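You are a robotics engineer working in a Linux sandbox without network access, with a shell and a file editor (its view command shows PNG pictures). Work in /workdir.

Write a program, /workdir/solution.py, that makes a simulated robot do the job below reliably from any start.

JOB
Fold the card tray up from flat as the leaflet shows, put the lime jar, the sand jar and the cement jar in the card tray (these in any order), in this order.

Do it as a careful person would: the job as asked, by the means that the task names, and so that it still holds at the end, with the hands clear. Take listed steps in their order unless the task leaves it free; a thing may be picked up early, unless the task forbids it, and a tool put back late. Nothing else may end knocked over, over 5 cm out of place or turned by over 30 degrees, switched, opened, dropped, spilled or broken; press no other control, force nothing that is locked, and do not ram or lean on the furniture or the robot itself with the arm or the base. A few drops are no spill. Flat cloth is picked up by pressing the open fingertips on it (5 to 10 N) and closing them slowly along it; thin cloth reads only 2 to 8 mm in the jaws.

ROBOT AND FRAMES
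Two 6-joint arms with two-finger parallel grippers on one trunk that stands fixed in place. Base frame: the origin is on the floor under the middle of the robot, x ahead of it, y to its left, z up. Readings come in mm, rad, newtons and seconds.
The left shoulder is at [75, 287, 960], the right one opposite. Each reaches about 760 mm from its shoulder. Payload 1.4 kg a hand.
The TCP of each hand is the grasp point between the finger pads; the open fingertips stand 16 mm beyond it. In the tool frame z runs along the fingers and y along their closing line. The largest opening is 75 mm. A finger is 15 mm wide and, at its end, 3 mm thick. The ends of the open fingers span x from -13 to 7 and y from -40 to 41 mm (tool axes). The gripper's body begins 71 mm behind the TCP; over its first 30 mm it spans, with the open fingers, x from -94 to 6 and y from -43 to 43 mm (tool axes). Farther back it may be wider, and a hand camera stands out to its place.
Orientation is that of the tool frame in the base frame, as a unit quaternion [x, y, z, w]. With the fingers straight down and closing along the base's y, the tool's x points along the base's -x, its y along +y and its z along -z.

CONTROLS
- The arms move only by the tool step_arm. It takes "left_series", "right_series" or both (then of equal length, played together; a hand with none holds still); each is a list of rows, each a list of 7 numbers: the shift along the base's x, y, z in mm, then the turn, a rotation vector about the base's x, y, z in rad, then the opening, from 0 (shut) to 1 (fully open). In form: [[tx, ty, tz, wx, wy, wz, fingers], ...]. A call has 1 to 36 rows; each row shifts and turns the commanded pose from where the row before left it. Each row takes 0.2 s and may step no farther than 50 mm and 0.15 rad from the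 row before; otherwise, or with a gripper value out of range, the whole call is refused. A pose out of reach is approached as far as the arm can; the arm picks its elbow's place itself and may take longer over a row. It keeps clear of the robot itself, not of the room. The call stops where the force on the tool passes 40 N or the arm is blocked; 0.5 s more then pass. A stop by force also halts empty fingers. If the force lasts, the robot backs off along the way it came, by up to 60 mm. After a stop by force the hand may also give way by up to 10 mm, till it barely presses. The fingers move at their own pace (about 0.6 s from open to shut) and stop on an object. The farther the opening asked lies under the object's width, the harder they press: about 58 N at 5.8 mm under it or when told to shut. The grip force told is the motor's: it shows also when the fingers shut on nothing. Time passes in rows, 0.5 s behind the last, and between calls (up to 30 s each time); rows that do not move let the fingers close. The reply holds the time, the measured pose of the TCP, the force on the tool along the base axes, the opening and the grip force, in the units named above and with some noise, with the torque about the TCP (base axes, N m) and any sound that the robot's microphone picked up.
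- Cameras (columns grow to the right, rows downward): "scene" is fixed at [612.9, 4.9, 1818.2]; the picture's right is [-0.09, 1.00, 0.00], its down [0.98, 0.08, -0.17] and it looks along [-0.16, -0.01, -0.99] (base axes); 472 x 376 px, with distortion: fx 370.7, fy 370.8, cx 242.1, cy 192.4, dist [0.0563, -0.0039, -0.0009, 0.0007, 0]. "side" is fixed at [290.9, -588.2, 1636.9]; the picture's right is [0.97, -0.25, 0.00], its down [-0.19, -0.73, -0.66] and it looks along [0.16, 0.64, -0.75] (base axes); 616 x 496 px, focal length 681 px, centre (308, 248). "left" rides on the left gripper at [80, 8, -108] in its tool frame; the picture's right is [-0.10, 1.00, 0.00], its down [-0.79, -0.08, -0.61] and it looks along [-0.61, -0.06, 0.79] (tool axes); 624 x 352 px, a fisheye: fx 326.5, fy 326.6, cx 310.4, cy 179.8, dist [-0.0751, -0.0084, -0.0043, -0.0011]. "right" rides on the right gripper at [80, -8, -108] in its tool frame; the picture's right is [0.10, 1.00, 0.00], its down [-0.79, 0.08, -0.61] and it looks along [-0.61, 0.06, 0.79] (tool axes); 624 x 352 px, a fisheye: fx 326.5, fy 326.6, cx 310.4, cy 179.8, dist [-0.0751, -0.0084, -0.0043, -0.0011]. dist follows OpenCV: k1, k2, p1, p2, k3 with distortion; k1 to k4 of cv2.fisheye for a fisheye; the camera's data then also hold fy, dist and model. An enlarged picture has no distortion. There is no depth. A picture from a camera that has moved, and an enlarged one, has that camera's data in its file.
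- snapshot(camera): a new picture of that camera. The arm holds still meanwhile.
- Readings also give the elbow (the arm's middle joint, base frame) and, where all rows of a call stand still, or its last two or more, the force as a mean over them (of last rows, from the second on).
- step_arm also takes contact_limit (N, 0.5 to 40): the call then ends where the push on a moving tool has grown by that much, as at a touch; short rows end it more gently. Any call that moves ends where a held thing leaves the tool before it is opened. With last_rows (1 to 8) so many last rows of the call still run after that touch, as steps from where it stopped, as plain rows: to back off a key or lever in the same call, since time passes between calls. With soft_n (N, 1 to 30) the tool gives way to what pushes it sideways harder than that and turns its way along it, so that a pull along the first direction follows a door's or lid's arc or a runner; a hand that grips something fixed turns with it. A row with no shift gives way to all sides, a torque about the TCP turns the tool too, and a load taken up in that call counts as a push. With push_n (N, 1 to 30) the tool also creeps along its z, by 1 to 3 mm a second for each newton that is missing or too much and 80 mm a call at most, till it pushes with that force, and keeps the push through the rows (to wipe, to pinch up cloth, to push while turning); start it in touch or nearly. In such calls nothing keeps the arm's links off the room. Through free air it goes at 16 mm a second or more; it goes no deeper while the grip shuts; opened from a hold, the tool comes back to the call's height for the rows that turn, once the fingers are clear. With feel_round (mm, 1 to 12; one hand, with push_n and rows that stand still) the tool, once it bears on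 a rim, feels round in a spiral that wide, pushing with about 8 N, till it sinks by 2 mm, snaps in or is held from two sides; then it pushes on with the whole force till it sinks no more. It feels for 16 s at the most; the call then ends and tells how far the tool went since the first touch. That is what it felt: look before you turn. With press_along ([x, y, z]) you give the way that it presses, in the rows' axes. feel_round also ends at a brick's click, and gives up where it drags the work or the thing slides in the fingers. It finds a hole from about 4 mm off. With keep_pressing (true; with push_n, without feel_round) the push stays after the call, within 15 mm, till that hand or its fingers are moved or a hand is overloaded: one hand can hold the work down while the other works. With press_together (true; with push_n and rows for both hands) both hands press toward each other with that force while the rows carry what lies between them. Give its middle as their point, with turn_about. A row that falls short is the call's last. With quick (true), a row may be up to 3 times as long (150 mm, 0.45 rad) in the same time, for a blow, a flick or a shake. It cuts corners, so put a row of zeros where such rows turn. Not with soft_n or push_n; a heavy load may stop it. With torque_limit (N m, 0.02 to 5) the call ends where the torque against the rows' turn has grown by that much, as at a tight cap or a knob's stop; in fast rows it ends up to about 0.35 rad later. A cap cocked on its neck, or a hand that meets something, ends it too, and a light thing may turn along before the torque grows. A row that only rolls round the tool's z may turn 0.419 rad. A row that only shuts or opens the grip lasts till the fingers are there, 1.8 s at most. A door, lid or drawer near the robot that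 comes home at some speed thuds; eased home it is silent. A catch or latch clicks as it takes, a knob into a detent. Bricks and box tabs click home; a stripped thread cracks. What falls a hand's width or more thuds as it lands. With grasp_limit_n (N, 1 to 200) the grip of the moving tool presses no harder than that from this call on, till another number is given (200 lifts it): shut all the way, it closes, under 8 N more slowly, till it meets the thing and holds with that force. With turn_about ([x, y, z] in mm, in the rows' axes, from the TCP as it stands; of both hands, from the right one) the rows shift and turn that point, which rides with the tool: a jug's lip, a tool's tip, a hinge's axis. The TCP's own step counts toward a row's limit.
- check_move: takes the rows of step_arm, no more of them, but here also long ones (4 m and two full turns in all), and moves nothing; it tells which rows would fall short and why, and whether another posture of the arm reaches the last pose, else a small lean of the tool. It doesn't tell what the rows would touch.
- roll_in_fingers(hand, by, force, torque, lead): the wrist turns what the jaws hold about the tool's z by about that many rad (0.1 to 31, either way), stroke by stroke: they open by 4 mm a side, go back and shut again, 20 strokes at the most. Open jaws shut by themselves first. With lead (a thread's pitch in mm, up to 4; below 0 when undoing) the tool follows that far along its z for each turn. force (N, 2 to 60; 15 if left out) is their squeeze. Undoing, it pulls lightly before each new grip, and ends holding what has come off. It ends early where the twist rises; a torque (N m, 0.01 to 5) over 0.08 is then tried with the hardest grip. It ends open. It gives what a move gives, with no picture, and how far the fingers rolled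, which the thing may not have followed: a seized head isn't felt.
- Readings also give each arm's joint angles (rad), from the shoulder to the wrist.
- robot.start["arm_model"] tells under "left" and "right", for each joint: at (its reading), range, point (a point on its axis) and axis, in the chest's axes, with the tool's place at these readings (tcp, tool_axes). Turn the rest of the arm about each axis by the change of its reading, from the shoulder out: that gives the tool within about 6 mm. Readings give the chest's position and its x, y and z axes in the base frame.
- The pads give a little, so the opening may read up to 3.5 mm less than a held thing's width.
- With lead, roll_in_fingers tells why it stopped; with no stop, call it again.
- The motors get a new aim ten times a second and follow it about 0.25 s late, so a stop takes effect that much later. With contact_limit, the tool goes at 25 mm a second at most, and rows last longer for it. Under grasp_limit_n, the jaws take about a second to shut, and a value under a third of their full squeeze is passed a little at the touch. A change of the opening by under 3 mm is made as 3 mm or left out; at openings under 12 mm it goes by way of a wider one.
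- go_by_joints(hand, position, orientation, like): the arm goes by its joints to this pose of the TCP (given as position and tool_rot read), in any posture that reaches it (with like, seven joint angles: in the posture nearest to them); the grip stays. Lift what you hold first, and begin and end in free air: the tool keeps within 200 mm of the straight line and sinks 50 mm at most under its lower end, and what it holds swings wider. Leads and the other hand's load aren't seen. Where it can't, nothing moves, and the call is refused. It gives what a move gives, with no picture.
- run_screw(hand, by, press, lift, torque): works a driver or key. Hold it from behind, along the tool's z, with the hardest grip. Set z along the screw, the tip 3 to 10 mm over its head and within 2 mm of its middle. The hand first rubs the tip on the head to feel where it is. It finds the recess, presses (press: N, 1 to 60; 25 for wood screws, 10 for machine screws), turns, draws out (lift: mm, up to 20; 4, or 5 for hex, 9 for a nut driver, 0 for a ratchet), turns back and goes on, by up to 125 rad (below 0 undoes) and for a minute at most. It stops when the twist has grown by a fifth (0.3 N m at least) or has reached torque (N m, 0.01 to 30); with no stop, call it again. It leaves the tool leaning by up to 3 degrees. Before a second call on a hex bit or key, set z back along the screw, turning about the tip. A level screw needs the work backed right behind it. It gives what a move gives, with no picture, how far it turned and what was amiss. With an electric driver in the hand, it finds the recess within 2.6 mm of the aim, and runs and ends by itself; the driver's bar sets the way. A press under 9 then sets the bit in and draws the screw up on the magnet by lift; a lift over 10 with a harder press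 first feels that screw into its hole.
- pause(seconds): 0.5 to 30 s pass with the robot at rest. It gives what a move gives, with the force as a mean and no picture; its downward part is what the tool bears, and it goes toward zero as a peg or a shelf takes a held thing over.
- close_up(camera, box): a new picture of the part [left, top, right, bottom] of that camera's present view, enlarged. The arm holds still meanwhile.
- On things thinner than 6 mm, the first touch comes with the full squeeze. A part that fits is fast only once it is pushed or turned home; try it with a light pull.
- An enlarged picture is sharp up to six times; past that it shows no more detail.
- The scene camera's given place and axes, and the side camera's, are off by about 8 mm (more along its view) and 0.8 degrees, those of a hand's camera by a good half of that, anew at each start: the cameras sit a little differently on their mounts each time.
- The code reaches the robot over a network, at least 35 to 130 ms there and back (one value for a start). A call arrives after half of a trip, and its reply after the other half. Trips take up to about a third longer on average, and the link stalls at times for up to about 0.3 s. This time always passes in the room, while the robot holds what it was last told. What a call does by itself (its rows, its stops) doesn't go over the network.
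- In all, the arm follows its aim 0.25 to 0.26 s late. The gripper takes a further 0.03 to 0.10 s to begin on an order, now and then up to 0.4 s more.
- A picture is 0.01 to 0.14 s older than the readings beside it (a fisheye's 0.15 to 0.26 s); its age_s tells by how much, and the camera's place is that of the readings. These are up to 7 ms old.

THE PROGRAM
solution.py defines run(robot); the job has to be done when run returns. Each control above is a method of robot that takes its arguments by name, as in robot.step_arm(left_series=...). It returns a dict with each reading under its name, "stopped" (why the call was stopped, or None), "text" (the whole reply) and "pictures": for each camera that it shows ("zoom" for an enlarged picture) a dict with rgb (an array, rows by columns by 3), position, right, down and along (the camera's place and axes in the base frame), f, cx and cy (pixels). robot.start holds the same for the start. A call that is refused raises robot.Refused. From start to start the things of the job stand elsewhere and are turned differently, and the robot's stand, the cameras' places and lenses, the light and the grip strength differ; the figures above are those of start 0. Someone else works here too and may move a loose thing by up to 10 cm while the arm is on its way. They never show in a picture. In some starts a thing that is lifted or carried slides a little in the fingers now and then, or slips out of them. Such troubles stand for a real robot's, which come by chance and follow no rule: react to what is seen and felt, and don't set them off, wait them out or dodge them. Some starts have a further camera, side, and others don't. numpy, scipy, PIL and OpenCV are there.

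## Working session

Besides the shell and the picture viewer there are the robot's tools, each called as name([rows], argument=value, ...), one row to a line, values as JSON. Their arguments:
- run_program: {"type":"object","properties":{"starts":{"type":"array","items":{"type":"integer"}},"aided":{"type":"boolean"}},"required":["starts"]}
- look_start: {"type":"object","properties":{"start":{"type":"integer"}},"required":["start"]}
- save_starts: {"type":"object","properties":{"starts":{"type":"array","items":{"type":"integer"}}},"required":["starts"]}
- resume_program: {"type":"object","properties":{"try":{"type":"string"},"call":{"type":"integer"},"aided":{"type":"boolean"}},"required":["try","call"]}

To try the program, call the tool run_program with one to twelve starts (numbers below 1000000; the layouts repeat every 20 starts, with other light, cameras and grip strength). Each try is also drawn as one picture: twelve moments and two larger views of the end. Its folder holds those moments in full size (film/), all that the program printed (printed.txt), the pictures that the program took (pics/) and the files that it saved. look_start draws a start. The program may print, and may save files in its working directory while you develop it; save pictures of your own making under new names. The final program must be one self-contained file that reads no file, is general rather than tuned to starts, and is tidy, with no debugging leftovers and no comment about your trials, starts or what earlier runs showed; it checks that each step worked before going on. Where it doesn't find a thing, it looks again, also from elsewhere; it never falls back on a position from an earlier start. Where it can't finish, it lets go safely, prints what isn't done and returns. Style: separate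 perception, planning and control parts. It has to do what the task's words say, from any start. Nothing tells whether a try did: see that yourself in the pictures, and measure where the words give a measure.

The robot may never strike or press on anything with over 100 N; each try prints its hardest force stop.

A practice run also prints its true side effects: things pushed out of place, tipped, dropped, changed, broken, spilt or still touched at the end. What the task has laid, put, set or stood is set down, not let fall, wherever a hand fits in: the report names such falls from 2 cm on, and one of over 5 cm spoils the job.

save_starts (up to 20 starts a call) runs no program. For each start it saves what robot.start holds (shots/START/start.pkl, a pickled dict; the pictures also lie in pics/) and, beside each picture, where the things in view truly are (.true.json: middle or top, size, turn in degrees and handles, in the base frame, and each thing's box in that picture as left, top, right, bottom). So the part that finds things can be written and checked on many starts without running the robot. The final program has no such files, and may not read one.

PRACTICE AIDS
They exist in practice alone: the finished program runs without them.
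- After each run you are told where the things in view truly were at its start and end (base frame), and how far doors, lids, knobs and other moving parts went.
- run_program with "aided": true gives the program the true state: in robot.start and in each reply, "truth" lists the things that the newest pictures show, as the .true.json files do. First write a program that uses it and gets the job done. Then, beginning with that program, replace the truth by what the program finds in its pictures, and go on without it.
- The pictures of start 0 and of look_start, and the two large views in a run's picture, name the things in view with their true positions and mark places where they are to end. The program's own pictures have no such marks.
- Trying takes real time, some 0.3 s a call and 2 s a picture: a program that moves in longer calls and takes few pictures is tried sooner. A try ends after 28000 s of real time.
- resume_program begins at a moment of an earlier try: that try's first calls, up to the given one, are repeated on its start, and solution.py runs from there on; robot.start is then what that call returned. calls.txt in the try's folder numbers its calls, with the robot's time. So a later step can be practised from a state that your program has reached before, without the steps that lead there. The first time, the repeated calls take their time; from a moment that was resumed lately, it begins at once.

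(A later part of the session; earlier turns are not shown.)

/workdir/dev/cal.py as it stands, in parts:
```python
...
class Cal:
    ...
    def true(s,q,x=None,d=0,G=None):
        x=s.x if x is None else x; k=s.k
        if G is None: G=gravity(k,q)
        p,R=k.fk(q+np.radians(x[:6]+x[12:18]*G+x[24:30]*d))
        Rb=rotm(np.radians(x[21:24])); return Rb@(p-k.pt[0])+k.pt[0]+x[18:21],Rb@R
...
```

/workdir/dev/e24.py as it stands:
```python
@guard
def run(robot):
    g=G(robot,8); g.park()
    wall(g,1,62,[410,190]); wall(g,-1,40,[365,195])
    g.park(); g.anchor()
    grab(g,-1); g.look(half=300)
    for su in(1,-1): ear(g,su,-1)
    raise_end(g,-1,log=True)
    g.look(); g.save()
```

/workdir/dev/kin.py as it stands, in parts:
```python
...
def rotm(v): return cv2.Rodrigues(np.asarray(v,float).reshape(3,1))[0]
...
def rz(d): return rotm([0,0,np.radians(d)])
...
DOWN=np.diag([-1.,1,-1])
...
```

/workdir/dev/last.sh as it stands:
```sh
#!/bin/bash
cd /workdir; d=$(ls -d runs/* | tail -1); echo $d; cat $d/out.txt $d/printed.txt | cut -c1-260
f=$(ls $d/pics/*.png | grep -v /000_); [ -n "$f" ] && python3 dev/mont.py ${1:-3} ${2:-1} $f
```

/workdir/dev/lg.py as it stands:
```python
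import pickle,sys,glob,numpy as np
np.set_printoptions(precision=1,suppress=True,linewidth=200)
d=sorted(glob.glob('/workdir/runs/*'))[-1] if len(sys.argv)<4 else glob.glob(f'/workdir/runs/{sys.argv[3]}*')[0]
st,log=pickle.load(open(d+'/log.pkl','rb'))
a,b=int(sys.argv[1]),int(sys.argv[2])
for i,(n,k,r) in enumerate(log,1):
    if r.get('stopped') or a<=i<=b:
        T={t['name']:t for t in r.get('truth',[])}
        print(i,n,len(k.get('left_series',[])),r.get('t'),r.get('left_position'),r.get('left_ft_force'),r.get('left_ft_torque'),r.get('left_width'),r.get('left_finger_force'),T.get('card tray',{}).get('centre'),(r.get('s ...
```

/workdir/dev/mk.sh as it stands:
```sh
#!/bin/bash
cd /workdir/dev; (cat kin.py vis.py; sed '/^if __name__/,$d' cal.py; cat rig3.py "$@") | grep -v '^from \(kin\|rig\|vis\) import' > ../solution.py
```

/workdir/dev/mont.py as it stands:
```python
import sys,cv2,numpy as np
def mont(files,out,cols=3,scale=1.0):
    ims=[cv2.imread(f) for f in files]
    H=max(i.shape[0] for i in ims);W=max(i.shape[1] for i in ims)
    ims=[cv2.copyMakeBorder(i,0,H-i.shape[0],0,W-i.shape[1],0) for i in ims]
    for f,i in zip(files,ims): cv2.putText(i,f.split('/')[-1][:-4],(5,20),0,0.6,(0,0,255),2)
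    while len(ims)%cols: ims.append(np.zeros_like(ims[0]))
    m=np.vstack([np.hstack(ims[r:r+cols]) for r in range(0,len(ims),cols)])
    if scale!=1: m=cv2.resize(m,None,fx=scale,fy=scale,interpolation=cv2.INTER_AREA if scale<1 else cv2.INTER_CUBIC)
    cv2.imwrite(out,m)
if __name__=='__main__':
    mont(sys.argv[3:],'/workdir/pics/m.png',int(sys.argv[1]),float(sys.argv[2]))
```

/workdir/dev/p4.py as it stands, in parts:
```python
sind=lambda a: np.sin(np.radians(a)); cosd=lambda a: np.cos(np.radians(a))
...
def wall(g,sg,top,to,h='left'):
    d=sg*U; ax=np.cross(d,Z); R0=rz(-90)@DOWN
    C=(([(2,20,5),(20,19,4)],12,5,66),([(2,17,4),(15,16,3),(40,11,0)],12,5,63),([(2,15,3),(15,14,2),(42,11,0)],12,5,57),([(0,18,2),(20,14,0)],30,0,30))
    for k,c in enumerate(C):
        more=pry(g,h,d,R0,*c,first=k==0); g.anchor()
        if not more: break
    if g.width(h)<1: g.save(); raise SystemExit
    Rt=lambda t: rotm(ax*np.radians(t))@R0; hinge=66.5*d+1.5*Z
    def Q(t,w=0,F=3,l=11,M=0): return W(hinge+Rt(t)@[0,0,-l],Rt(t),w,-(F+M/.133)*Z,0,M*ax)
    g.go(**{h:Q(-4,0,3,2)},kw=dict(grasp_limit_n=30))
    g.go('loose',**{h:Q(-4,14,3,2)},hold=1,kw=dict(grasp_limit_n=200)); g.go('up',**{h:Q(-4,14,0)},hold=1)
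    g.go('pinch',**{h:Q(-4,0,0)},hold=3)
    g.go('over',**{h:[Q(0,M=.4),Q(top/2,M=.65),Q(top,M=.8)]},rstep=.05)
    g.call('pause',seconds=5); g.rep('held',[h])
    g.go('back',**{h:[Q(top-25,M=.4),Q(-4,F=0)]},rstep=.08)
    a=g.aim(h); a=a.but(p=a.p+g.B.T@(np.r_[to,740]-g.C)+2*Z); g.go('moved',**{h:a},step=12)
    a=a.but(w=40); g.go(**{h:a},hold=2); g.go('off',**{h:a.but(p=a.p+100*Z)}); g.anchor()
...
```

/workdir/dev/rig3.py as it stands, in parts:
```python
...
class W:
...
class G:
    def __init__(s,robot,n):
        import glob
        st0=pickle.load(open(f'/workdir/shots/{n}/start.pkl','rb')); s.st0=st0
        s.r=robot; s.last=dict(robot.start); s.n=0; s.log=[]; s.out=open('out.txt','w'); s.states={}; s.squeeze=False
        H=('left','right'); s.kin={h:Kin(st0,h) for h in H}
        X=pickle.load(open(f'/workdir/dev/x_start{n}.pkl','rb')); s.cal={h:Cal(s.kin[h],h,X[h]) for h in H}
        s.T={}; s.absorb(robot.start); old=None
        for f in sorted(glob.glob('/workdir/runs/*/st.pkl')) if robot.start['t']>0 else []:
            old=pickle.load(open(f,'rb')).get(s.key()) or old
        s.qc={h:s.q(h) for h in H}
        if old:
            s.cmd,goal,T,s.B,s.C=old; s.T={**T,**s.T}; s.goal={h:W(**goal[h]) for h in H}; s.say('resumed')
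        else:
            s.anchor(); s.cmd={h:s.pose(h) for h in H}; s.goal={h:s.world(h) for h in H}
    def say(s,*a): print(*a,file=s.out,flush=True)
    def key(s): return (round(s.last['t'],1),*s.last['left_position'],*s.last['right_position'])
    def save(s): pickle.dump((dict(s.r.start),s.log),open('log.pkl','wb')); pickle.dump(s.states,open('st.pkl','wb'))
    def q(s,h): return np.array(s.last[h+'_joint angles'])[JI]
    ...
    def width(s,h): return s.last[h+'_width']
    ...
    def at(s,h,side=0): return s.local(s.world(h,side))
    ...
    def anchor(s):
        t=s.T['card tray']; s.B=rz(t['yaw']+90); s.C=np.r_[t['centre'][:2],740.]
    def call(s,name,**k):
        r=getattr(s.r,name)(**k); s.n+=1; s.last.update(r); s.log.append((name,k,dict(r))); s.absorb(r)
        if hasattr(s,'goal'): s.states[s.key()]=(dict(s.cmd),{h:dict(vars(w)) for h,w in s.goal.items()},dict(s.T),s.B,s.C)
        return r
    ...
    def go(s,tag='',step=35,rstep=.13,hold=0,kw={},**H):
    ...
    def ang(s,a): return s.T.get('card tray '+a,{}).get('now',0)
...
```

View /workdir/pics/m.png

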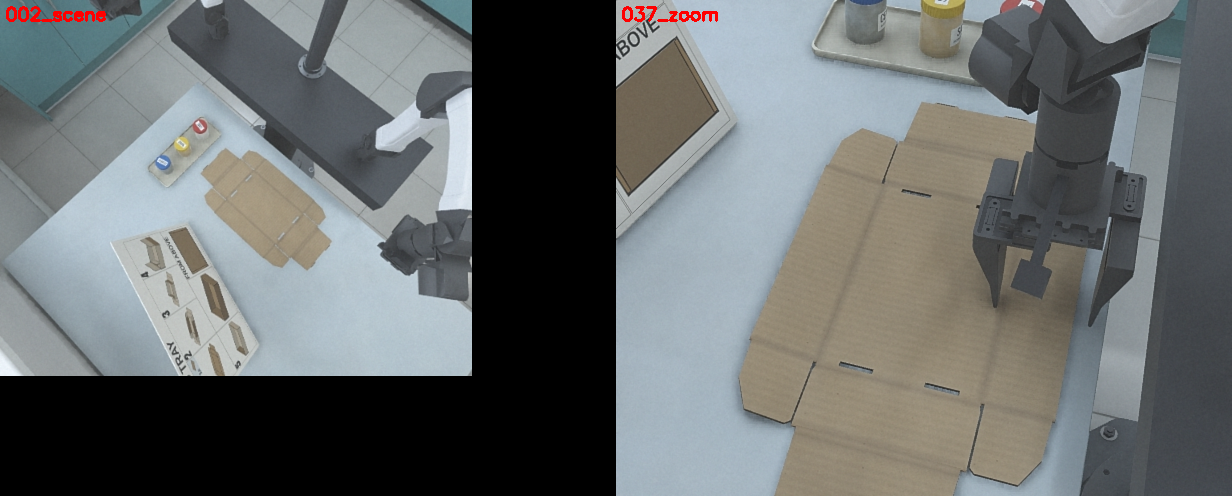

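```bash
cd /workdir; cat > dev/e25.py <<'E'
def detail(g,h,d,tag):
    p,R=g.cal[h].true(g.q(h)); w=g.width(h); t=g.T['card tray']; C=np.array(t['centre'])
    side=-np.sign(R[:,1]@d); A=p+R@[0,side*w/2,16]-C; B=p+R@[0,-side*w/2,16]-C; th=g.ang(NAME[int(d[0])])
    E=(66.5+58*cosd(th))*d+(58*sind(th))*Z; f=-np.array(g.last[h+'_ft_force'])
    g.say(g.n,tag,f"t {np.degrees(np.arcsin(R[:,2]@d)):.1f} th {th:.1f} A {A@d:.1f},{A[2]+1:.1f} B {B@d:.1f},{B[2]+1:.1f} h0 {-(E-B)@R[:,2]:.1f} w {w:.1f} G {g.last[h+'_finger_force']:.0f} F {f@d:.0f},{f[2]:.0f} x {C[0]:.0f} tilt {t['tilt']}")
@guard
def run(robot):
    g=G(robot,8); h='left'; d=U; R0=rz(-90)@DOWN
    A=58*d+3*Z; ax=np.cross(d,Z); side=-np.sign(R0[:,1]@d); Rt=lambda t: rotm(ax*np.radians(t))@R0
    def P(z,t,F,X=0,w=75): return W(A+z*Z,Rt(t),w,-F*Z-X*d,side)
    g.squeeze=True; w0=g.width(h); detail(g,h,d,'start')
    for t in (-2.5,2,6,10,15,20,25,30,35,40):
        g.go(left=P(0,t,np.interp(t,[2,15,40],[17,16,11]),np.interp(t,[2,15,40],[4,3,0]),w0),rstep=.04); detail(g,h,d,t)
    g.save()
E
bash dev/mk.sh p4.py e25.py; python3 dev/dry.py 8 033_start8:14
```

```text
(no output)
```

resume_program(try="033_start8", call=14, aided=true)

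```text
start 8: the program ran to its end; ended at 133 s after 7 calls; force stops 1, the hardest at 42 N; side effects: keep box is still touched; picture: runs/034_start8/film.png
truly, at the start (base frame, mm): card tray middle [365.0, 180.0, 741.0], turned -90.0 degrees; lime jar middle [323.0, -140.0, 777.0], turned -90.0 degrees; card tray inside top [369.0, 180.0, 743.0], turned -90.0 degrees; sand jar middle [405.0, -140.0, 777.0], turned -90.0 degrees; cement jar middle [487.0, -140.0, 777.0], turned -90.0 degrees; jar tray middle [405.0, -140.0, 745.0], turned -90.0 degrees; card tray front wall middle [269.0, 180.0, 741.0], turned to 0.0 degrees (shut 90.0, open 0.0); card tray right inner wall middle [365.0, -22.0, 741.0], turned to 0.0 degrees (shut 90.0, open 0.0); card tray right front ear middle [271.0, 45.0, 741.0], turned to 0.0 degrees (shut 90.0, open 0.0); card tray right wall top middle [365.0, 10.0, 741.0], turned to 0.0 degrees (shut 90.0, open 0.0); card tray right outer wall middle [365.0, 42.0, 741.0], turned to 0.0 degrees (shut 90.0, open 0.0); card tray back wall middle [461.0, 180.0, 741.0], turned to 0.0 degrees (shut 90.0, open 0.0); card tray left front ear middle [271.0, 315.0, 741.0], turned to 0.0 degrees (shut 90.0, open 0.0); card tray left outer wall middle [365.0, 318.0, 741.0], turned to 0.0 degrees (shut 90.0, open 0.0); card tray right back ear middle [459.0, 45.0, 741.0], turned to 0.0 degrees (shut 90.0, open 0.0); card tray left wall top middle [365.0, 350.0, 741.0], turned to 0.0 degrees (shut 90.0, open 0.0)
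truly, at the end (base frame, mm): card tray middle [365.0, 181.0, 741.0], turned -90.0 degrees; lime jar middle [323.0, -140.0, 777.0], turned -90.0 degrees; card tray inside top [369.0, 181.0, 743.0], turned -90.0 degrees; sand jar middle [405.0, -140.0, 777.0], turned -90.0 degrees; cement jar middle [487.0, -140.0, 777.0], turned -90.0 degrees; card tray back wall middle [460.0, 181.0, 747.0], turned to 10.9 degrees (shut 90.0, open 0.0); card tray left back ear middle [459.0, 315.0, 747.0], turned to 0.0 degrees (shut 90.0, open 0.0); card tray right back ear middle [458.0, 46.0, 747.0], turned to 0.0 degrees (shut 90.0, open 0.0); card tray left outer wall middle [365.0, 318.0, 742.0], turned to 0.2 degrees (shut 90.0, open 0.0); card tray right outer wall middle [364.0, 43.0, 742.0], turned to 0.0 degrees (shut 90.0, open 0.0); card tray front wall middle [269.0, 181.0, 742.0], turned to -0.0 degrees (shut 90.0, open 0.0); card tray left wall top middle [365.0, 351.0, 742.0], turned to -0.0 degrees (shut 90.0, open 0.0); card tray right wall top middle [364.0, 11.0, 742.0], turned to -0.0 degrees (shut 90.0, open 0.0); card tray left inner wall middle [365.0, 383.0, 742.0], turned to -0.0 degrees (shut 90.0, open 0.0); card tray right inner wall middle [364.0, -21.0, 742.0], turned to -0.0 degrees (shut 90.0, open 0.0); card tray left front ear middle [271.0, 316.0, 742.0], turned to 0.0 degrees (shut 90.0, open 0.0)
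truly, parts that move: card tray front wall turns from 90 (shut) to 0 (open) degrees: 0 at the start, 0 to 0 on the way, -0 at the end; card tray right inner wall turns from 90 (shut) to 0 (open) degrees: 0 at the start, 0 to 0 on the way, -0 at the end; card tray right front ear turns from 90 (shut) to 0 (open) degrees: 0 at the start, 0 to 0 on the way, 0 at the end; card tray right wall top turns from 90 (shut) to 0 (open) degrees: 0 at the start, 0 to 0 on the way, -0 at the end; card tray right outer wall turns from 90 (shut) to 0 (open) degrees: 0 at the start, 0 to 0 on the way, 0 at the end; card tray back wall turns from 90 (shut) to 0 (open) degrees: 0 at the start, 0 to 27.5 on the way, 10.9 at the end; card tray left front ear turns from 90 (shut) to 0 (open) degrees: 0 at the start, 0 to 0 on the way, 0 at the end; card tray left outer wall turns from 90 (shut) to 0 (open) degrees: 0 at the start, 0 to 0.3 on the way, 0.2 at the end
```

```bash
cd /workdir; cat runs/$(ls runs | tail -1)/out.txt
```

```text
0 start t -1.8 th 9.3 A 59.7,-0.2 B 122.9,-2.2 h0 12.6 w 63.2 G 8 F -1,-17 x 366 tilt 0
1 -2.5 t -3.6 th 8.8 A 56.2,-10.2 B 116.6,-14.0 h0 24.3 w 60.5 G 11 F -2,-32 x 366 tilt 0
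2 2 t 0.1 th 12.8 A 55.5,-8.9 B 115.7,-8.9 h0 22.7 w 60.2 G 10 F -8,-35 x 366 tilt 0
3 6 t 4.2 th 17.3 A 55.0,-8.7 B 114.9,-4.4 h0 22.1 w 60.0 G 8 F -7,-38 x 366 tilt 0
4 10 t 8.0 th 21.8 A 54.4,-9.0 B 113.6,-0.7 h0 22.1 w 59.8 G 7 F -5,-38 x 366 tilt 0
5 15 t 13.1 th 27.5 A 53.9,-9.0 B 111.6,4.5 h0 21.3 w 59.3 G 13 F -2,-38 x 366 tilt 0
6   l [66,-1,4] d[8,-1,1] F[-1,0,-4] w57/0 | tray [-1, 0, 2] yaw 0 tilt 0 B=11
STOP stopped in row 3 (left hand): the force on the tool passed its limit at 42 N (the readings are from after the stop); the commanded pose is now the measured one []
```

```bash
cd /workdir; ls runs/033_start8 runs/034_start8; python3 - <<'E'
import pickle
s=pickle.load(open('/workdir/runs/033_start8/st.pkl','rb')); print(list(s)[12:15])
st,log=pickle.load(open('/workdir/runs/034_start8/log.pkl','rb')); print(st['t'],st['left_position'],st['right_position'])
E
sed -n 12,16p runs/033_start8/calls.txt
```

```text
runs/033_start8:
calls.txt
film
film.png
log.pkl
out.txt
pics
printed.txt
solution.py
st.pkl

runs/034_start8:
calls.txt
film
film.png
log.pkl
out.txt
pics
printed.txt
solution.py
st.pkl
[(124.0, 458.0, 173.0, 753.5, 248.7, -401.6, 1016.1), (129.4, 419.5, 173.4, 767.8, 248.7, -401.6, 1016.1), (131.4, 428.0, 172.3, 758.5, 248.6, -401.7, 1016.1)]
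124.0 [457.7, 172.8, 753.6] [248.7, -401.6, 1016.0]
12 71.8 s step_arm
13 73.2 s step_arm
14 124.0 s step_arm
15 129.4 s step_arm
16 131.4 s step_arm
```

```bash
cd /workdir; python3 - <<'E'
s=open('dev/rig3.py').read()
s=s.replace("            old=pickle.load(open(f,'rb')).get(s.key()) or old\n",
"            for k,v in pickle.load(open(f,'rb')).items():\n                if abs(k[0]-s.key()[0])<1.01 and np.abs(np.subtract(k,s.key())[1:]).max()<1.5: old=v\n")
open('dev/rig3.py','w').write(s)
E
bash dev/mk.sh p4.py e25.py; python3 dev/dry.py 8 033_start8:14 v | head -3
```

```text
resumed
0 start t -1.8 th 9.3 A 59.7,-0.2 B 122.9,-2.2 h0 12.6 w 63.2 G 7 F -1,-18 x 366 tilt 0
1 -2.5 t -9.7 th 9.3 A 52.7,-3.1 B 52.7,-3.1 h0 25.4 w 0.0 G 7 F -1,-18 x 366 tilt 0
```

resume_program(try="033_start8", call=14, aided=true)

```text
start 8: the program ran to its end; ended at 137 s after 10 calls; force stops 0; side effects: keep box back is still touched; picture: runs/035_start8/film.png
truly, at the start (base frame, mm): card tray middle [365.0, 180.0, 741.0], turned -90.0 degrees; lime jar middle [323.0, -140.0, 777.0], turned -90.0 degrees; card tray inside top [369.0, 180.0, 743.0], turned -90.0 degrees; sand jar middle [405.0, -140.0, 777.0], turned -90.0 degrees; cement jar middle [487.0, -140.0, 777.0], turned -90.0 degrees; jar tray middle [405.0, -140.0, 745.0], turned -90.0 degrees; card tray front wall middle [269.0, 180.0, 741.0], turned to 0.0 degrees (shut 90.0, open 0.0); card tray right inner wall middle [365.0, -22.0, 741.0], turned to 0.0 degrees (shut 90.0, open 0.0); card tray right front ear middle [271.0, 45.0, 741.0], turned to 0.0 degrees (shut 90.0, open 0.0); card tray right wall top middle [365.0, 10.0, 741.0], turned to 0.0 degrees (shut 90.0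, open 0.0); card tray right outer wall middle [365.0, 42.0, 741.0], turned to 0.0 degrees (shut 90.0, open 0.0); card tray back wall middle [461.0, 180.0, 741.0], turned to 0.0 degrees (shut 90.0, open 0.0); card tray left front ear middle [271.0, 315.0, 741.0], turned to 0.0 degrees (shut 90.0, open 0.0); card tray left outer wall middle [365.0, 318.0, 741.0], turned to 0.0 degrees (shut 90.0, open 0.0); card tray right back ear middle [459.0, 45.0, 741.0], turned to 0.0 degrees (shut 90.0, open 0.0); card tray left wall top middle [365.0, 350.0, 741.0], turned to 0.0 degrees (shut 90.0, open 0.0)
truly, at the end (base frame, mm): card tray middle [359.0, 181.0, 741.0], turned -90.0 degrees; lime jar middle [323.0, -140.0, 777.0], turned -90.0 degrees; card tray inside top [363.0, 181.0, 743.0], turned -90.0 degrees; sand jar middle [405.0, -140.0, 777.0], turned -90.0 degrees; cement jar middle [487.0, -140.0, 777.0], turned -90.0 degrees; card tray back wall middle [447.0, 181.0, 761.0], turned to 42.4 degrees (shut 90.0, open 0.0); card tray left back ear middle [446.0, 316.0, 760.0], turned to 0.0 degrees (shut 90.0, open 0.0); card tray right back ear middle [445.0, 46.0, 760.0], turned to 0.0 degrees (shut 90.0, open 0.0); card tray left outer wall middle [359.0, 319.0, 742.0], turned to 0.1 degrees (shut 90.0, open 0.0); card tray right outer wall middle [358.0, 44.0, 742.0], turned to 0.3 degrees (shut 90.0, open 0.0); card tray front wall middle [263.0, 181.0, 742.0], turned to 0.0 degrees (shut 90.0, open 0.0); card tray left wall top middle [359.0, 351.0, 742.0], turned to -0.0 degrees (shut 90.0, open 0.0); card tray right wall top middle [358.0, 11.0, 742.0], turned to -0.0 degrees (shut 90.0, open 0.0); card tray left inner wall middle [359.0, 383.0, 742.0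], turned to -0.0 degrees (shut 90.0, open 0.0); card tray left front ear middle [265.0, 316.0, 742.0], turned to 0.0 degrees (shut 90.0, open 0.0); card tray right inner wall middle [358.0, -21.0, 742.0], turned to -0.0 degrees (shut 90.0, open 0.0)
truly, parts that move: card tray front wall turns from 90 (shut) to 0 (open) degrees: 0 at the start, 0 to 0 on the way, 0 at the end; card tray right inner wall turns from 90 (shut) to 0 (open) degrees: 0 at the start, 0 to 0 on the way, -0 at the end; card tray right front ear turns from 90 (shut) to 0 (open) degrees: 0 at the start, 0 to 0 on the way, 0 at the end; card tray right wall top turns from 90 (shut) to 0 (open) degrees: 0 at the start, 0 to 0 on the way, -0 at the end; card tray right outer wall turns from 90 (shut) to 0 (open) degrees: 0 at the start, 0 to 0.3 on the way, 0.3 at the end; card tray back wall turns from 90 (shut) to 0 (open) degrees: 0 at the start, 0 to 42.4 on the way, 42.4 at the end; card tray left front ear turns from 90 (shut) to 0 (open) degrees: 0 at the start, 0 to 0 on the way, 0 at the end; card tray left outer wall turns from 90 (shut) to 0 (open) degrees: 0 at the start, 0 to 0.2 on the way, 0.1 at the end
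```

```bash
cd /workdir; cat runs/$(ls runs | tail -1)/out.txt
```

```text
resumed
0 start t -1.8 th 9.3 A 59.7,-0.2 B 122.9,-2.2 h0 12.6 w 63.2 G 8 F -1,-17 x 366 tilt 0
1 -2.5 t -2.4 th 9.5 A 55.1,-0.7 B 118.2,-3.3 h0 14.1 w 63.1 G 7 F -7,-16 x 366 tilt 0
2 2 t 1.3 th 14.1 A 53.4,-1.5 B 116.2,-0.1 h0 15.1 w 62.8 G 13 F -6,-18 x 366 tilt 0
3 6 t 5.1 th 18.5 A 54.1,-1.2 B 116.4,4.4 h0 14.6 w 62.5 G 12 F -8,-16 x 365 tilt 0
4 10 t 8.7 th 22.7 A 54.0,-1.1 B 115.4,8.3 h0 14.2 w 62.1 G 11 F -8,-18 x 365 tilt 0
5 15 t 13.6 th 28.4 A 54.1,-1.3 B 114.2,13.2 h0 14.1 w 61.8 G 9 F -7,-17 x 365 tilt 0
6 20 t 18.9 th 23.5 A 61.0,-1.4 B 112.8,16.4 h0 5.1 w 54.8 G 10 F -6,-13 x 360 tilt 0
7 25 t 23.8 th 28.2 A 61.4,-0.6 B 111.3,21.3 h0 3.9 w 54.5 G 9 F -4,-16 x 360 tilt 0
8 30 t 28.7 th 32.9 A 62.6,0.3 B 110.4,26.5 h0 3.0 w 54.5 G 9 F -5,-12 x 360 tilt 0
9 35 t 33.9 th 37.9 A 64.3,1.4 B 109.4,31.7 h0 2.5 w 54.3 G 8 F -2,-13 x 360 tilt 0
10 40 t 39.0 th 42.4 A 64.1,1.7 B 105.7,35.4 h0 1.4 w 53.6 G 13 F -2,-11 x 359 tilt 0
```

```bash
cd /workdir; python3 - <<'E'
s=open('dev/p4.py').read()
a=s.index("def pry"); b=s.index("    if g.width(h)<1:")
new='''def detail(g,h,d,tag):
    p,R=g.cal[h].true(g.q(h)); w=g.width(h); t=g.T['card tray']; C=np.array(t['centre']); d=g.B@d
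    side=-np.sign(R[:,1]@d); A=p+R@[0,side*w/2,16]-C; B=p+R@[0,-side*w/2,16]-C; th=g.ang(NAME[int(round(d[0]))])
    E=(66.5+58*cosd(th))*d+(58*sind(th))*Z; f=-np.array(g.last[h+'_ft_force'])
    g.say(g.n,tag,f"t {np.degrees(np.arcsin(R[:,2]@d)):.1f} th {th:.1f} A {A@d:.1f},{A[2]+1:.1f} h0 {-(E-B)@R[:,2]:.1f} w {w:.1f} G {g.last[h+'_finger_force']:.0f} F {f@d:.0f},{f[2]:.0f} x {C[0]:.0f} tilt {t['tilt']} time {g.last['t']}")
def pry(g,h,d,R0,u,top,wexp,first,lim=12,t0=-2.5):
    A=u*d+3*Z; ax=np.cross(d,Z); side=-np.sign(R0[:,1]@d); Rt=lambda t: rotm(ax*np.radians(t))@R0
    def P(z,t,F,X=0,w=75): return W(A+z*Z,Rt(t),w,-F*Z-X*d,side)
    N=lambda t: np.interp(t,[20,30,40],[20,15,11]); X=lambda t: np.interp(t,[20,40],[3,1])
    if first: g.go(**{h:[P(110,t0,0),P(22,t0,0)]})
    g.go(**{h:[P(4,t0,0),P(0,t0,2),P(0,t0,N(0))]},step=5)
    g.go(**{h:[P(0,t0,N(0),0,w) for w in np.r_[np.arange(72,wexp,-3),wexp]]},kw=dict(grasp_limit_n=lim))
    g.squeeze=True
    g.call('step_arm',**{h+'_series':[[0,0,.02,0,0,0,w/75] for w in np.r_[np.arange(wexp-3,max(wexp-16,0),-3),0,0,0]]},grasp_limit_n=lim); detail(g,h,d,'close')
    w0=g.width(h)
    if w0>25:
        for ts in np.array_split(np.r_[2:top:5,top],3):
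            g.go(**{h:[P(0,t,N(t),X(t),w0) for t in ts]},rstep=.04); detail(g,h,d,'   lift')
    if g.width(h)>25: g.call('pause',seconds=3)
    g.squeeze=False
    if g.width(h)<25: return False
    g.go(**{h:P(0,top,5)},hold=1,kw=dict(grasp_limit_n=200)); g.go(**{h:P(0,t0,3)})
    a=g.at(h,side).p; A=A+d*((a-A)@d); g.go('rel',**{h:P(9,t0,0)})
    return True
def wall(g,sg,top,to,h='left'):
    d=sg*U; ax=np.cross(d,Z); R0=rz(-90)@DOWN
    for k in range(7):
        th=g.ang(NAME[sg]); u=60 if th<5 else 63; wexp=66.5+58*cosd(th)-u
        more=pry(g,h,d,R0,u,26 if th<5 else 36,wexp if th<33 else 20,k==0,12 if th<33 else 30); g.anchor()
        if not more: break
'''
open('dev/p4.py','w').write(s[:a]+new+s[b:])
E
sed -i 's/    if g.width(h)<1: g.save(); raise SystemExit/    if g.ang(NAME[sg])<60: g.save(); raise SystemExit/' dev/p4.py
bash dev/mk.sh p4.py e24.py; python3 dev/dry.py 8
```

```text
(no output)
```

run_program(starts=[8], aided=true)

```text
start 8: the program ran to its end; ended at 41 s after 10 calls; force stops 0; side effects: keep box is still touched; picture: runs/036_start8/film.png
truly, at the start (base frame, mm): card tray middle [365.0, 180.0, 741.0], turned -90.0 degrees; lime jar middle [323.0, -140.0, 777.0], turned -90.0 degrees; card tray inside top [369.0, 180.0, 743.0], turned -90.0 degrees; sand jar middle [405.0, -140.0, 777.0], turned -90.0 degrees; cement jar middle [487.0, -140.0, 777.0], turned -90.0 degrees; jar tray middle [405.0, -140.0, 745.0], turned -90.0 degrees; card tray front wall middle [269.0, 180.0, 741.0], turned to 0.0 degrees (shut 90.0, open 0.0); card tray right inner wall middle [365.0, -22.0, 741.0], turned to 0.0 degrees (shut 90.0, open 0.0); card tray right front ear middle [271.0, 45.0, 741.0], turned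 to 0.0 degrees (shut 90.0, open 0.0); card tray right wall top middle [365.0, 10.0, 741.0], turned to 0.0 degrees (shut 90.0, open 0.0); card tray right outer wall middle [365.0, 42.0, 741.0], turned to 0.0 degrees (shut 90.0, open 0.0); card tray back wall middle [461.0, 180.0, 741.0], turned to 0.0 degrees (shut 90.0, open 0.0); card tray left front ear middle [271.0, 315.0, 741.0], turned to 0.0 degrees (shut 90.0, open 0.0); card tray left outer wall middle [365.0, 318.0, 741.0], turned to 0.0 degrees (shut 90.0, open 0.0); card tray right back ear middle [459.0, 45.0, 741.0], turned to 0.0 degrees (shut 90.0, open 0.0); card tray left wall top middle [365.0, 350.0, 741.0], turned to 0.0 degrees (shut 90.0, open 0.0)
truly, at the end (base frame, mm): card tray middle [366.0, 180.0, 742.0], turned -90.0 degrees; lime jar middle [323.0, -140.0, 777.0], turned -90.0 degrees; card tray inside top [370.0, 180.0, 743.0], turned -90.0 degrees; sand jar middle [405.0, -140.0, 777.0], turned -90.0 degrees; cement jar middle [487.0, -140.0, 777.0], turned -90.0 degrees; card tray back wall middle [461.0, 180.0, 746.0], turned to 8.0 degrees (shut 90.0, open 0.0); card tray left back ear middle [460.0, 315.0, 745.0], turned to 0.0 degrees (shut 90.0, open 0.0); card tray right back ear middle [460.0, 46.0, 745.0], turned to 0.0 degrees (shut 90.0, open 0.0); card tray left outer wall middle [366.0, 318.0, 742.0], turned to 0.5 degrees (shut 90.0, open 0.0); card tray right outer wall middle [366.0, 43.0, 742.0], turned to 0.1 degrees (shut 90.0, open 0.0); card tray front wall middle [270.0, 180.0, 742.0], turned to -0.0 degrees (shut 90.0, open 0.0); card tray left wall top middle [366.0, 350.0, 742.0], turned to -0.0 degrees (shut 90.0, open 0.0); card tray right wall top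 middle [366.0, 10.0, 742.0], turned to -0.0 degrees (shut 90.0, open 0.0); card tray left front ear middle [271.0, 315.0, 742.0], turned to 0.0 degrees (shut 90.0, open 0.0); card tray left inner wall middle [366.0, 382.0, 742.0], turned to -0.0 degrees (shut 90.0, open 0.0); card tray right front ear middle [272.0, 45.0, 742.0], turned to -0.0 degrees (shut 90.0, open 0.0)
truly, parts that move: card tray front wall turns from 90 (shut) to 0 (open) degrees: 0 at the start, 0 to 0 on the way, -0 at the end; card tray right inner wall turns from 90 (shut) to 0 (open) degrees: 0 at the start, 0 to 0 on the way, -0 at the end; card tray right front ear turns from 90 (shut) to 0 (open) degrees: 0 at the start, 0 to 0 on the way, -0 at the end; card tray right wall top turns from 90 (shut) to 0 (open) degrees: 0 at the start, 0 to 0 on the way, -0 at the end; card tray right outer wall turns from 90 (shut) to 0 (open) degrees: 0 at the start, 0 to 0.1 on the way, 0.1 at the end; card tray back wall turns from 90 (shut) to 0 (open) degrees: 0 at the start, 0 to 20.6 on the way, 8 at the end; card tray left front ear turns from 90 (shut) to 0 (open) degrees: 0 at the start, 0 to 0 on the way, 0 at the end; card tray left outer wall turns from 90 (shut) to 0 (open) degrees: 0 at the start, 0 to 0.9 on the way, 0.5 at the end
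```

```bash
cd /workdir; bash dev/last.sh 2 | sed 's/ tilt 0//; s/ yaw 0//'
```

```text
runs/036_start8
6 close t -1.9 th 0.0 A 62.6,-0.6 h0 3.7 w 61.4 G 10 F 1,-21 x 366 time 32.0
7    lift t 5.9 th 9.7 A 55.6,-1.9 h0 5.7 w 61.0 G 9 F -7,-19 x 366 time 33.6
8    lift t 15.6 th 20.6 A 55.4,-2.6 h0 5.5 w 60.4 G 13 F -7,-21 x 365 time 35.4
9    lift t 23.5 th 8.0 A 59.0,-2.8 h0 -15.0 w 38.9 G 0 F -5,-15 x 364 time 37.8
```

```bash
cd /workdir; sed -i 's/u=60 if th<5 else 63; wexp=66.5+58\*cosd(th)-u/u=68 if th<20 else 66; wexp=66.5+58*cosd(th)-u/; s/X=lambda t: np.interp(t,\[20,40\],\[3,1\])/X=lambda t: np.interp(t,[20,40],[2,0])/' dev/p4.py
bash dev/mk.sh p4.py e24.py; python3 dev/dry.py 8
```

```text
(no output)
```

run_program(starts=[8], aided=true)

```text
start 8: the program ran to its end; ended at 124 s after 36 calls; force stops 0; side effects: keep box is still touched; keep box back is still touched; picture: runs/037_start8/film.png
truly, at the start (base frame, mm): card tray middle [365.0, 180.0, 741.0], turned -90.0 degrees; lime jar middle [323.0, -140.0, 777.0], turned -90.0 degrees; card tray inside top [369.0, 180.0, 743.0], turned -90.0 degrees; sand jar middle [405.0, -140.0, 777.0], turned -90.0 degrees; cement jar middle [487.0, -140.0, 777.0], turned -90.0 degrees; jar tray middle [405.0, -140.0, 745.0], turned -90.0 degrees; card tray front wall middle [269.0, 180.0, 741.0], turned to 0.0 degrees (shut 90.0, open 0.0); card tray right inner wall middle [365.0, -22.0, 741.0], turned to 0.0 degrees (shut 90.0, open 0.0); card tray right front ear middle [271.0, 45.0, 741.0], turned to 0.0 degrees (shut 90.0, open 0.0); card tray right wall top middle [365.0, 10.0, 741.0], turned to 0.0 degrees (shut 90.0, open 0.0); card tray right outer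 wall middle [365.0, 42.0, 741.0], turned to 0.0 degrees (shut 90.0, open 0.0); card tray back wall middle [461.0, 180.0, 741.0], turned to 0.0 degrees (shut 90.0, open 0.0); card tray left front ear middle [271.0, 315.0, 741.0], turned to 0.0 degrees (shut 90.0, open 0.0); card tray left outer wall middle [365.0, 318.0, 741.0], turned to 0.0 degrees (shut 90.0, open 0.0); card tray right back ear middle [459.0, 45.0, 741.0], turned to 0.0 degrees (shut 90.0, open 0.0); card tray left wall top middle [365.0, 350.0, 741.0], turned to 0.0 degrees (shut 90.0, open 0.0)
truly, at the end (base frame, mm): card tray middle [366.0, 181.0, 742.0], turned -90.0 degrees; lime jar middle [323.0, -140.0, 777.0], turned -90.0 degrees; card tray inside top [370.0, 181.0, 743.0], turned -90.0 degrees; sand jar middle [405.0, -140.0, 777.0], turned -90.0 degrees; cement jar middle [487.0, -140.0, 777.0], turned -90.0 degrees; card tray back wall middle [444.0, 181.0, 769.0], turned to 67.3 degrees (shut 90.0, open 0.0); card tray left back ear middle [443.0, 316.0, 767.0], turned to 0.1 degrees (shut 90.0, open 0.0); card tray right back ear middle [443.0, 47.0, 767.0], turned to 0.1 degrees (shut 90.0, open 0.0); card tray left outer wall middle [366.0, 319.0, 742.0], turned to 0.2 degrees (shut 90.0, open 0.0); card tray right outer wall middle [366.0, 44.0, 742.0], turned to 0.1 degrees (shut 90.0, open 0.0); card tray front wall middle [270.0, 181.0, 742.0], turned to 0.1 degrees (shut 90.0, open 0.0); card tray left wall top middle [365.0, 351.0, 742.0], turned to -0.0 degrees (shut 90.0, open 0.0); card tray right wall top middle [366.0, 11.0, 742.0], turned to -0.0 degrees (shut 90.0, open 0.0); card tray left inner wall middle [365.0, 383.0, 742.0], turned to -0.0 degrees (shut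 90.0, open 0.0); card tray left front ear middle [271.0, 316.0, 742.0], turned to 0.0 degrees (shut 90.0, open 0.0); card tray right inner wall middle [366.0, -21.0, 742.0], turned to -0.0 degrees (shut 90.0, open 0.0)
truly, parts that move: card tray front wall turns from 90 (shut) to 0 (open) degrees: 0 at the start, 0 to 0.1 on the way, 0.1 at the end; card tray right inner wall turns from 90 (shut) to 0 (open) degrees: 0 at the start, 0 to 0 on the way, -0 at the end; card tray right front ear turns from 90 (shut) to 0 (open) degrees: 0 at the start, 0 to 0 on the way, 0 at the end; card tray right wall top turns from 90 (shut) to 0 (open) degrees: 0 at the start, 0 to 0 on the way, -0 at the end; card tray right outer wall turns from 90 (shut) to 0 (open) degrees: 0 at the start, 0 to 0.2 on the way, 0.1 at the end; card tray back wall turns from 90 (shut) to 0 (open) degrees: 0 at the start, 0 to 67.3 on the way, 67.3 at the end; card tray left front ear turns from 90 (shut) to 0 (open) degrees: 0 at the start, 0 to 0 on the way, 0 at the end; card tray left outer wall turns from 90 (shut) to 0 (open) degrees: 0 at the start, 0 to 0.2 on the way, 0.2 at the end
```

```bash
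cd /workdir; bash dev/last.sh 2 | sed 's/ tilt 0//; s/ yaw 0//'
```

```text
runs/037_start8
6 close t -1.9 th 0.2 A 69.0,-2.1 h0 5.2 w 54.8 G 14 F -3,-21 x 367 time 37.4
7    lift t 6.2 th 9.1 A 62.8,-1.8 h0 5.4 w 54.8 G 14 F -7,-20 x 367 time 39.0
8    lift t 15.7 th 18.8 A 61.6,-2.3 h0 5.0 w 54.7 G 13 F -6,-21 x 367 time 40.8
9    lift t 24.3 th 27.5 A 60.4,-2.3 h0 3.8 w 54.5 G 12 F -5,-19 x 367 time 42.4
13 rel  l [65,1,8] d[-2,1,-4] F[0,0,1] w75/0 | tray [-3, 0, 2] B=10
16 close t -2.3 th 10.0 A 67.0,-2.3 h0 15.6 w 55.4 G 14 F -2,-20 x 364 time 81.2
17    lift t 10.4 th 24.1 A 61.0,-1.9 h0 15.6 w 55.0 G 12 F -8,-21 x 364 time 83.4
18    lift t 25.4 th 39.4 A 60.5,-1.6 h0 13.7 w 54.1 G 7 F -5,-18 x 364 time 85.8
19    lift t 34.9 th 48.6 A 63.1,0.6 h0 12.2 w 53.4 G 11 F -2,-14 x 364 time 87.4
23 rel  l [66,2,8] d[-2,2,-4] F[3,-1,0] w75/0 | tray [1, 0, 2] B=23
26 close t -1.9 th 23.7 A 67.3,-2.1 h0 28.1 w 51.4 G 9 F -3,-20 x 365 time 102.6
27    lift t 10.8 th 38.4 A 60.1,-2.2 h0 28.9 w 50.6 G 13 F -6,-20 x 365 time 104.8
28    lift t 25.4 th 53.6 A 59.5,-1.5 h0 26.7 w 49.9 G 10 F -3,-17 x 365 time 107.2
29    lift t 34.8 th 63.1 A 61.8,-0.0 h0 25.7 w 49.4 G 7 F -0,-16 x 365 time 108.8
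33 rel  l [66,1,11] d[-2,1,-1] F[-2,2,1] w75/0 | tray [2, 0, 2] B=33
35   l [67,0,3] d[1,0,0] F[0,1,-2] w19/3 | tray [1, 1, 2] B=67
STOP stopped in row 19 (left hand): the held thing left the tool; the commanded pose is now the measured one []
```

```bash
cd /workdir; python3 - <<'E'
s=open('dev/p4.py').read()
s=s.replace("[[0,0,.02,0,0,0,w/75] for w in np.r_[np.arange(wexp-3,max(wexp-16,0),-3),0,0,0]]","[[0,0,0,0,0,0,w/75] for w in np.r_[wexp-3,wexp-6,wexp-9,0,0]]")
s=s.replace("wexp if th<33 else 20,k==0,12 if th<33 else 30)","wexp+2,k==0,12 if th<32 else 30)")
s=s.replace("26 if th<5 else 36","30 if th<5 else 38")
open('dev/p4.py','w').write(s)
E
bash dev/mk.sh p4.py e24.py; python3 dev/dry.py 8
```

```text
(no output)
```

run_program(starts=[8], aided=true)

```text
start 8: the program ran to its end; ended at 144 s after 50 calls; force stops 1, the hardest at 40 N; side effects: keep box front is still touched; picture: runs/038_start8/film.png
truly, at the start (base frame, mm): card tray middle [365.0, 180.0, 741.0], turned -90.0 degrees; lime jar middle [323.0, -140.0, 777.0], turned -90.0 degrees; card tray inside top [369.0, 180.0, 743.0], turned -90.0 degrees; sand jar middle [405.0, -140.0, 777.0], turned -90.0 degrees; cement jar middle [487.0, -140.0, 777.0], turned -90.0 degrees; jar tray middle [405.0, -140.0, 745.0], turned -90.0 degrees; card tray front wall middle [269.0, 180.0, 741.0], turned to 0.0 degrees (shut 90.0, open 0.0); card tray right inner wall middle [365.0, -22.0, 741.0], turned to 0.0 degrees (shut 90.0, open 0.0); card tray right front ear middle [271.0, 45.0, 741.0], turned to 0.0 degrees (shut 90.0, open 0.0); card tray right wall top middle [365.0, 10.0, 741.0], turned to 0.0 degrees (shut 90.0, open 0.0); card tray right outer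 wall middle [365.0, 42.0, 741.0], turned to 0.0 degrees (shut 90.0, open 0.0); card tray back wall middle [461.0, 180.0, 741.0], turned to 0.0 degrees (shut 90.0, open 0.0); card tray left front ear middle [271.0, 315.0, 741.0], turned to 0.0 degrees (shut 90.0, open 0.0); card tray left outer wall middle [365.0, 318.0, 741.0], turned to 0.0 degrees (shut 90.0, open 0.0); card tray right back ear middle [459.0, 45.0, 741.0], turned to 0.0 degrees (shut 90.0, open 0.0); card tray left wall top middle [365.0, 350.0, 741.0], turned to 0.0 degrees (shut 90.0, open 0.0)
truly, at the end (base frame, mm): card tray middle [400.0, 189.0, 741.0], turned -90.0 degrees; lime jar middle [323.0, -140.0, 777.0], turned -90.0 degrees; card tray inside top [404.0, 189.0, 743.0], turned -90.0 degrees; sand jar middle [405.0, -140.0, 777.0], turned -90.0 degrees; cement jar middle [487.0, -140.0, 777.0], turned -90.0 degrees; card tray front wall middle [305.0, 189.0, 742.0], turned to 0.0 degrees (shut 90.0, open 0.0); card tray left front ear middle [306.0, 323.0, 742.0], turned to 0.3 degrees (shut 90.0, open 0.0); card tray right front ear middle [307.0, 54.0, 742.0], turned to 0.4 degrees (shut 90.0, open 0.0); card tray left outer wall middle [400.0, 327.0, 742.0], turned to 0.2 degrees (shut 90.0, open 0.0); card tray back wall middle [472.0, 189.0, 770.0], turned to 80.6 degrees (shut 90.0, open 0.0); card tray right outer wall middle [401.0, 52.0, 742.0], turned to 0.3 degrees (shut 90.0, open 0.0); card tray left wall top middle [400.0, 359.0, 742.0], turned to -0.0 degrees (shut 90.0, open 0.0); card tray right wall top middle [401.0, 19.0, 742.0], turned to -0.0 degrees (shut 90.0, open 0.0); card tray left back ear middle [472.0, 324.0, 769.0], turned to -1.1 degrees (shut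 90.0, open 0.0); card tray right back ear middle [473.0, 55.0, 769.0], turned to -1.3 degrees (shut 90.0, open 0.0); card tray left inner wall middle [400.0, 391.0, 742.0], turned to -0.0 degrees (shut 90.0, open 0.0)
truly, parts that move: card tray front wall turns from 90 (shut) to 0 (open) degrees: 0 at the start, 0 to 5.3 on the way, 0 at the end; card tray right inner wall turns from 90 (shut) to 0 (open) degrees: 0 at the start, -0.1 to 0 on the way, -0.1 at the end; card tray right front ear turns from 90 (shut) to 0 (open) degrees: 0 at the start, 0 to 0.4 on the way, 0.4 at the end; card tray right wall top turns from 90 (shut) to 0 (open) degrees: 0 at the start, -0.1 to 0 on the way, -0 at the end; card tray right outer wall turns from 90 (shut) to 0 (open) degrees: 0 at the start, 0 to 1 on the way, 0.3 at the end; card tray back wall turns from 90 (shut) to 0 (open) degrees: 0 at the start, 0 to 139.8 on the way, 80.6 at the end; card tray left front ear turns from 90 (shut) to 0 (open) degrees: 0 at the start, 0 to 0.3 on the way, 0.3 at the end; card tray left outer wall turns from 90 (shut) to 0 (open) degrees: 0 at the start, 0 to 0.7 on the way, 0.2 at the end
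```

```bash
cd /workdir; bash dev/last.sh 2 | sed 's/ tilt 0//; s/ yaw 0//'
```

```text
runs/038_start8
6 close t -2.2 th 0.1 A 68.3,-2.2 h0 5.5 w 54.8 G 14 F -2,-21 x 368 time 22.4
7    lift t 10.8 th 14.0 A 62.2,-1.9 h0 5.3 w 54.8 G 14 F -5,-20 x 367 time 24.6
8    lift t 20.7 th 24.0 A 60.9,-2.3 h0 4.5 w 54.8 G 13 F -7,-20 x 367 time 26.4
9    lift t 28.6 th 31.8 A 61.8,-1.3 h0 3.0 w 54.5 G 12 F -4,-15 x 367 time 28.0
13 rel  l [67,1,9] d[-2,1,-3] F[-3,1,2] w75/0 | tray [0, 0, 2] B=12
16 close t -2.1 th 11.7 A 67.5,-4.3 h0 19.1 w 54.9 G 8 F -2,-20 x 369 tilt 2 time 52.2
17    lift t 10.8 th 23.4 A 60.6,-2.1 h0 14.7 w 54.7 G 13 F -5,-22 x 369 time 54.4
18    lift t 25.5 th 38.5 A 60.0,-1.6 h0 12.7 w 53.9 G 10 F -4,-17 x 369 time 56.8
19    lift t 36.9 th 49.5 A 63.2,0.9 h0 10.8 w 53.6 G 9 F -2,-12 x 369 time 58.8
23 rel  l [66,1,8] d[-3,1,-4] F[1,0,2] w75/0 | tray [3, 0, 2] B=24
26 close t -2.5 th 24.1 A 66.1,-1.7 h0 28.7 w 51.6 G 10 F -4,-20 x 369 time 82.4
27    lift t 10.2 th 38.8 A 60.4,-1.9 h0 29.6 w 50.3 G 11 F -5,-22 x 368 time 84.5
28    lift t 25.1 th 54.4 A 59.3,-2.1 h0 28.2 w 49.6 G 7 F -4,-18 x 368 time 86.9
29    lift t 36.8 th 65.9 A 63.8,0.9 h0 26.7 w 48.7 G 10 F -1,-14 x 368 time 88.9
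33 rel  l [64,1,10] d[-2,1,-2] F[1,1,1] w75/0 | tray [0, 1, 2] B=35
36 close t -6.5 th 81.8 A 66.3,-1.3 h0 60.2 w 2.4 G 30 F -0,-23 x 372 time 105.5
38 loose  l [65,0,2] d[-2,0,-1] F[-2,1,-3] w12/3 | tray [-7, 1, 1] B=73
39 up  l [62,2,7] d[-5,2,-5] F[2,0,1] w13/2 | tray [-10, 2, 4] tilt 2 F=2 B=70
40 pinch  l [62,1,10] d[-5,1,-2] F[1,0,0] w2/50 | tray [-5, 2, 5] tilt 3 F=2 B=81
41 over  l [56,0,14] d[-1,0,7] F[4,-1,-26] w4/50 | tray [-9, 5, 7] tilt 5 F=5 B=139 rbe=-8 lbe=-8
42 held  l [55,0,14] d[-1,0,7] F[5,-2,-25] w4/50 | tray [-8, 5, 8] tilt 5 F=5 B=140 rbe=-10 lbe=-10
43 back  l [66,0,14] d[-2,0,2] F[6,-2,-1] w2/50 | tray [-1, 0, 7] tilt 3 B=82
44 moved  l [103,9,16] d[-2,0,2] F[4,-1,0] w2/50 | tray [36, 9, 8] tilt 3 B=81
46 off  l [103,10,111] d[-2,1,-3] F[2,0,2] w40/0 | tray [37, 9, 1] B=81
50 close t -0.6 th 0.0 A 89.3,3.7 h0 -2.3 w 0.0 G 0 F 1,-1 x 400 time 144.1
```

```bash
cd /workdir; python3 dev/lg.py 47 50 038 | cut -c1-300; python3 - <<'E'
import pickle,numpy as np
np.set_printoptions(precision=2,suppress=True,linewidth=200)
st,log=pickle.load(open('/workdir/runs/038_start8/log.pkl','rb'))
for i in (47,48,49): print(np.array(log[i][1]['left_series'])); print(log[i][2]['text'][:300])
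E
```

```text
47 step_arm 8 133.7 [301.1, 178.5, 781.3] [0.8, 0.6, 0.7] [0.05, 0.11, 0.05] 75.0 0.1 [409.0, 190.0, 741.0] 
48 step_arm 13 136.9 [290.5, 181.0, 755.1] [-0.2, -0.7, 21.5] [0.08, -0.69, -0.02] 75.0 0.1 [409.0, 190.0, 741.0] 
49 step_arm 6 138.6 [298.0, 180.9, 755.8] [-2.7, -2.4, 21.0] [0.14, -0.7, 0.0] 60.1 0.0 [406.0, 189.0, 742.0] 
50 step_arm 5 144.1 [307.3, 179.7, 758.8] [1.4, -0.3, 1.0] [0.0, -0.04, -0.01] 0.0 0.1 [400.0, 189.0, 741.0] stopped in row 5 (left hand): the force on the tool passed its limit at 40 N (the readings
[[-0.09  0.02 -4.52  0.    0.   -0.    1.  ]
 [-0.1   0.02 -4.51  0.    0.   -0.    1.  ]
 [-0.1   0.03 -4.51  0.    0.   -0.    1.  ]
 [-0.1   0.03 -4.51  0.    0.   -0.    1.  ]
 [-6.03  1.69 -7.13  0.    0.02  0.    1.  ]
 [-6.73  1.9  -3.33  0.    0.03  0.    1.  ]
 [-6.78  1.93 -3.14  0.    0.03  0.    1.  ]
 [-6.82  1.95 -2.95  0.    0.03  0.    1.  ]
 [-6.86  1.97 -2.76  0.    0.03  0.    1.  ]
 [-6.89  1.99 -2.57  0.    0.03  0.    1.  ]
 [-6.92  2.   -2.37  0.    0.03  0.    1.  ]
 [-6.95  2.02 -2.18  0.    0.03  0.    1.  ]
 [-6.97  2.03 -1.99  0.    0.03  0.    1.  ]]
t: 136.9
left_position: [290.5, 181.0, 755.1]
left_tool_rot: [0.717, 0.696, -0.018, 0.027]
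left_ft_force: [-0.2, -0.7, 21.5]
left_ft_torque: [0.08, -0.69, -0.02]
left_width: 75.0
left_finger_force: 0.1
left_joint angles: [0.592, 0.401, 0.0, 2.358, 0.335, 1.525, -1.007]
left_elbow: [162.1, 230.9, 120
[[ 2.2  -0.26 -0.18 -0.   -0.   -0.    0.96]
 [ 2.2  -0.26 -0.18 -0.   -0.   -0.    0.92]
 [ 2.21 -0.26 -0.18 -0.   -0.   -0.    0.88]
 [ 2.21 -0.25 -0.18 -0.   -0.   -0.    0.84]
 [ 2.21 -0.25 -0.17 -0.   -0.   -0.    0.8 ]
 [ 1.12 -0.13 -0.09 -0.   -0.   -0.    0.78]]
t: 138.6
left_position: [298.0, 180.9, 755.8]
left_tool_rot: [0.718, 0.695, -0.013, 0.025]
left_ft_force: [-2.7, -2.4, 21.0]
left_ft_torque: [0.14, -0.7, 0.0]
left_width: 60.1
left_finger_force: 0.0
left_joint angles: [0.583, 0.419, 0.0, 2.33, 0.351, 1.536, -1.019]
left_elbow: [166.0, 230.0, 1201.0]
[[0.   0.   0.   0.   0.   0.   0.74]
 [0.   0.   0.   0.   0.   0.   0.7 ]
 [0.   0.   0.   0.   0.   0.   0.66]
 [0.   0.   0.   0.   0.   0.   0.  ]
 [0.   0.   0.   0.   0.   0.   0.  ]]
t: 144.1
left_position: [307.3, 179.7, 758.8]
left_tool_rot: [0.721, 0.692, -0.007, 0.033]
left_ft_force: [1.4, -0.3, 1.0]
left_mean force: [1.58, -1.74, 21.06]
left_ft_torque: [0.0, -0.04, -0.01]
left_width: 0.0
left_finger_force: 0.1
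left_joint angles: [0.574, 0.417, 0.0, 2.309, 0.353, 1.543, -1.0
```

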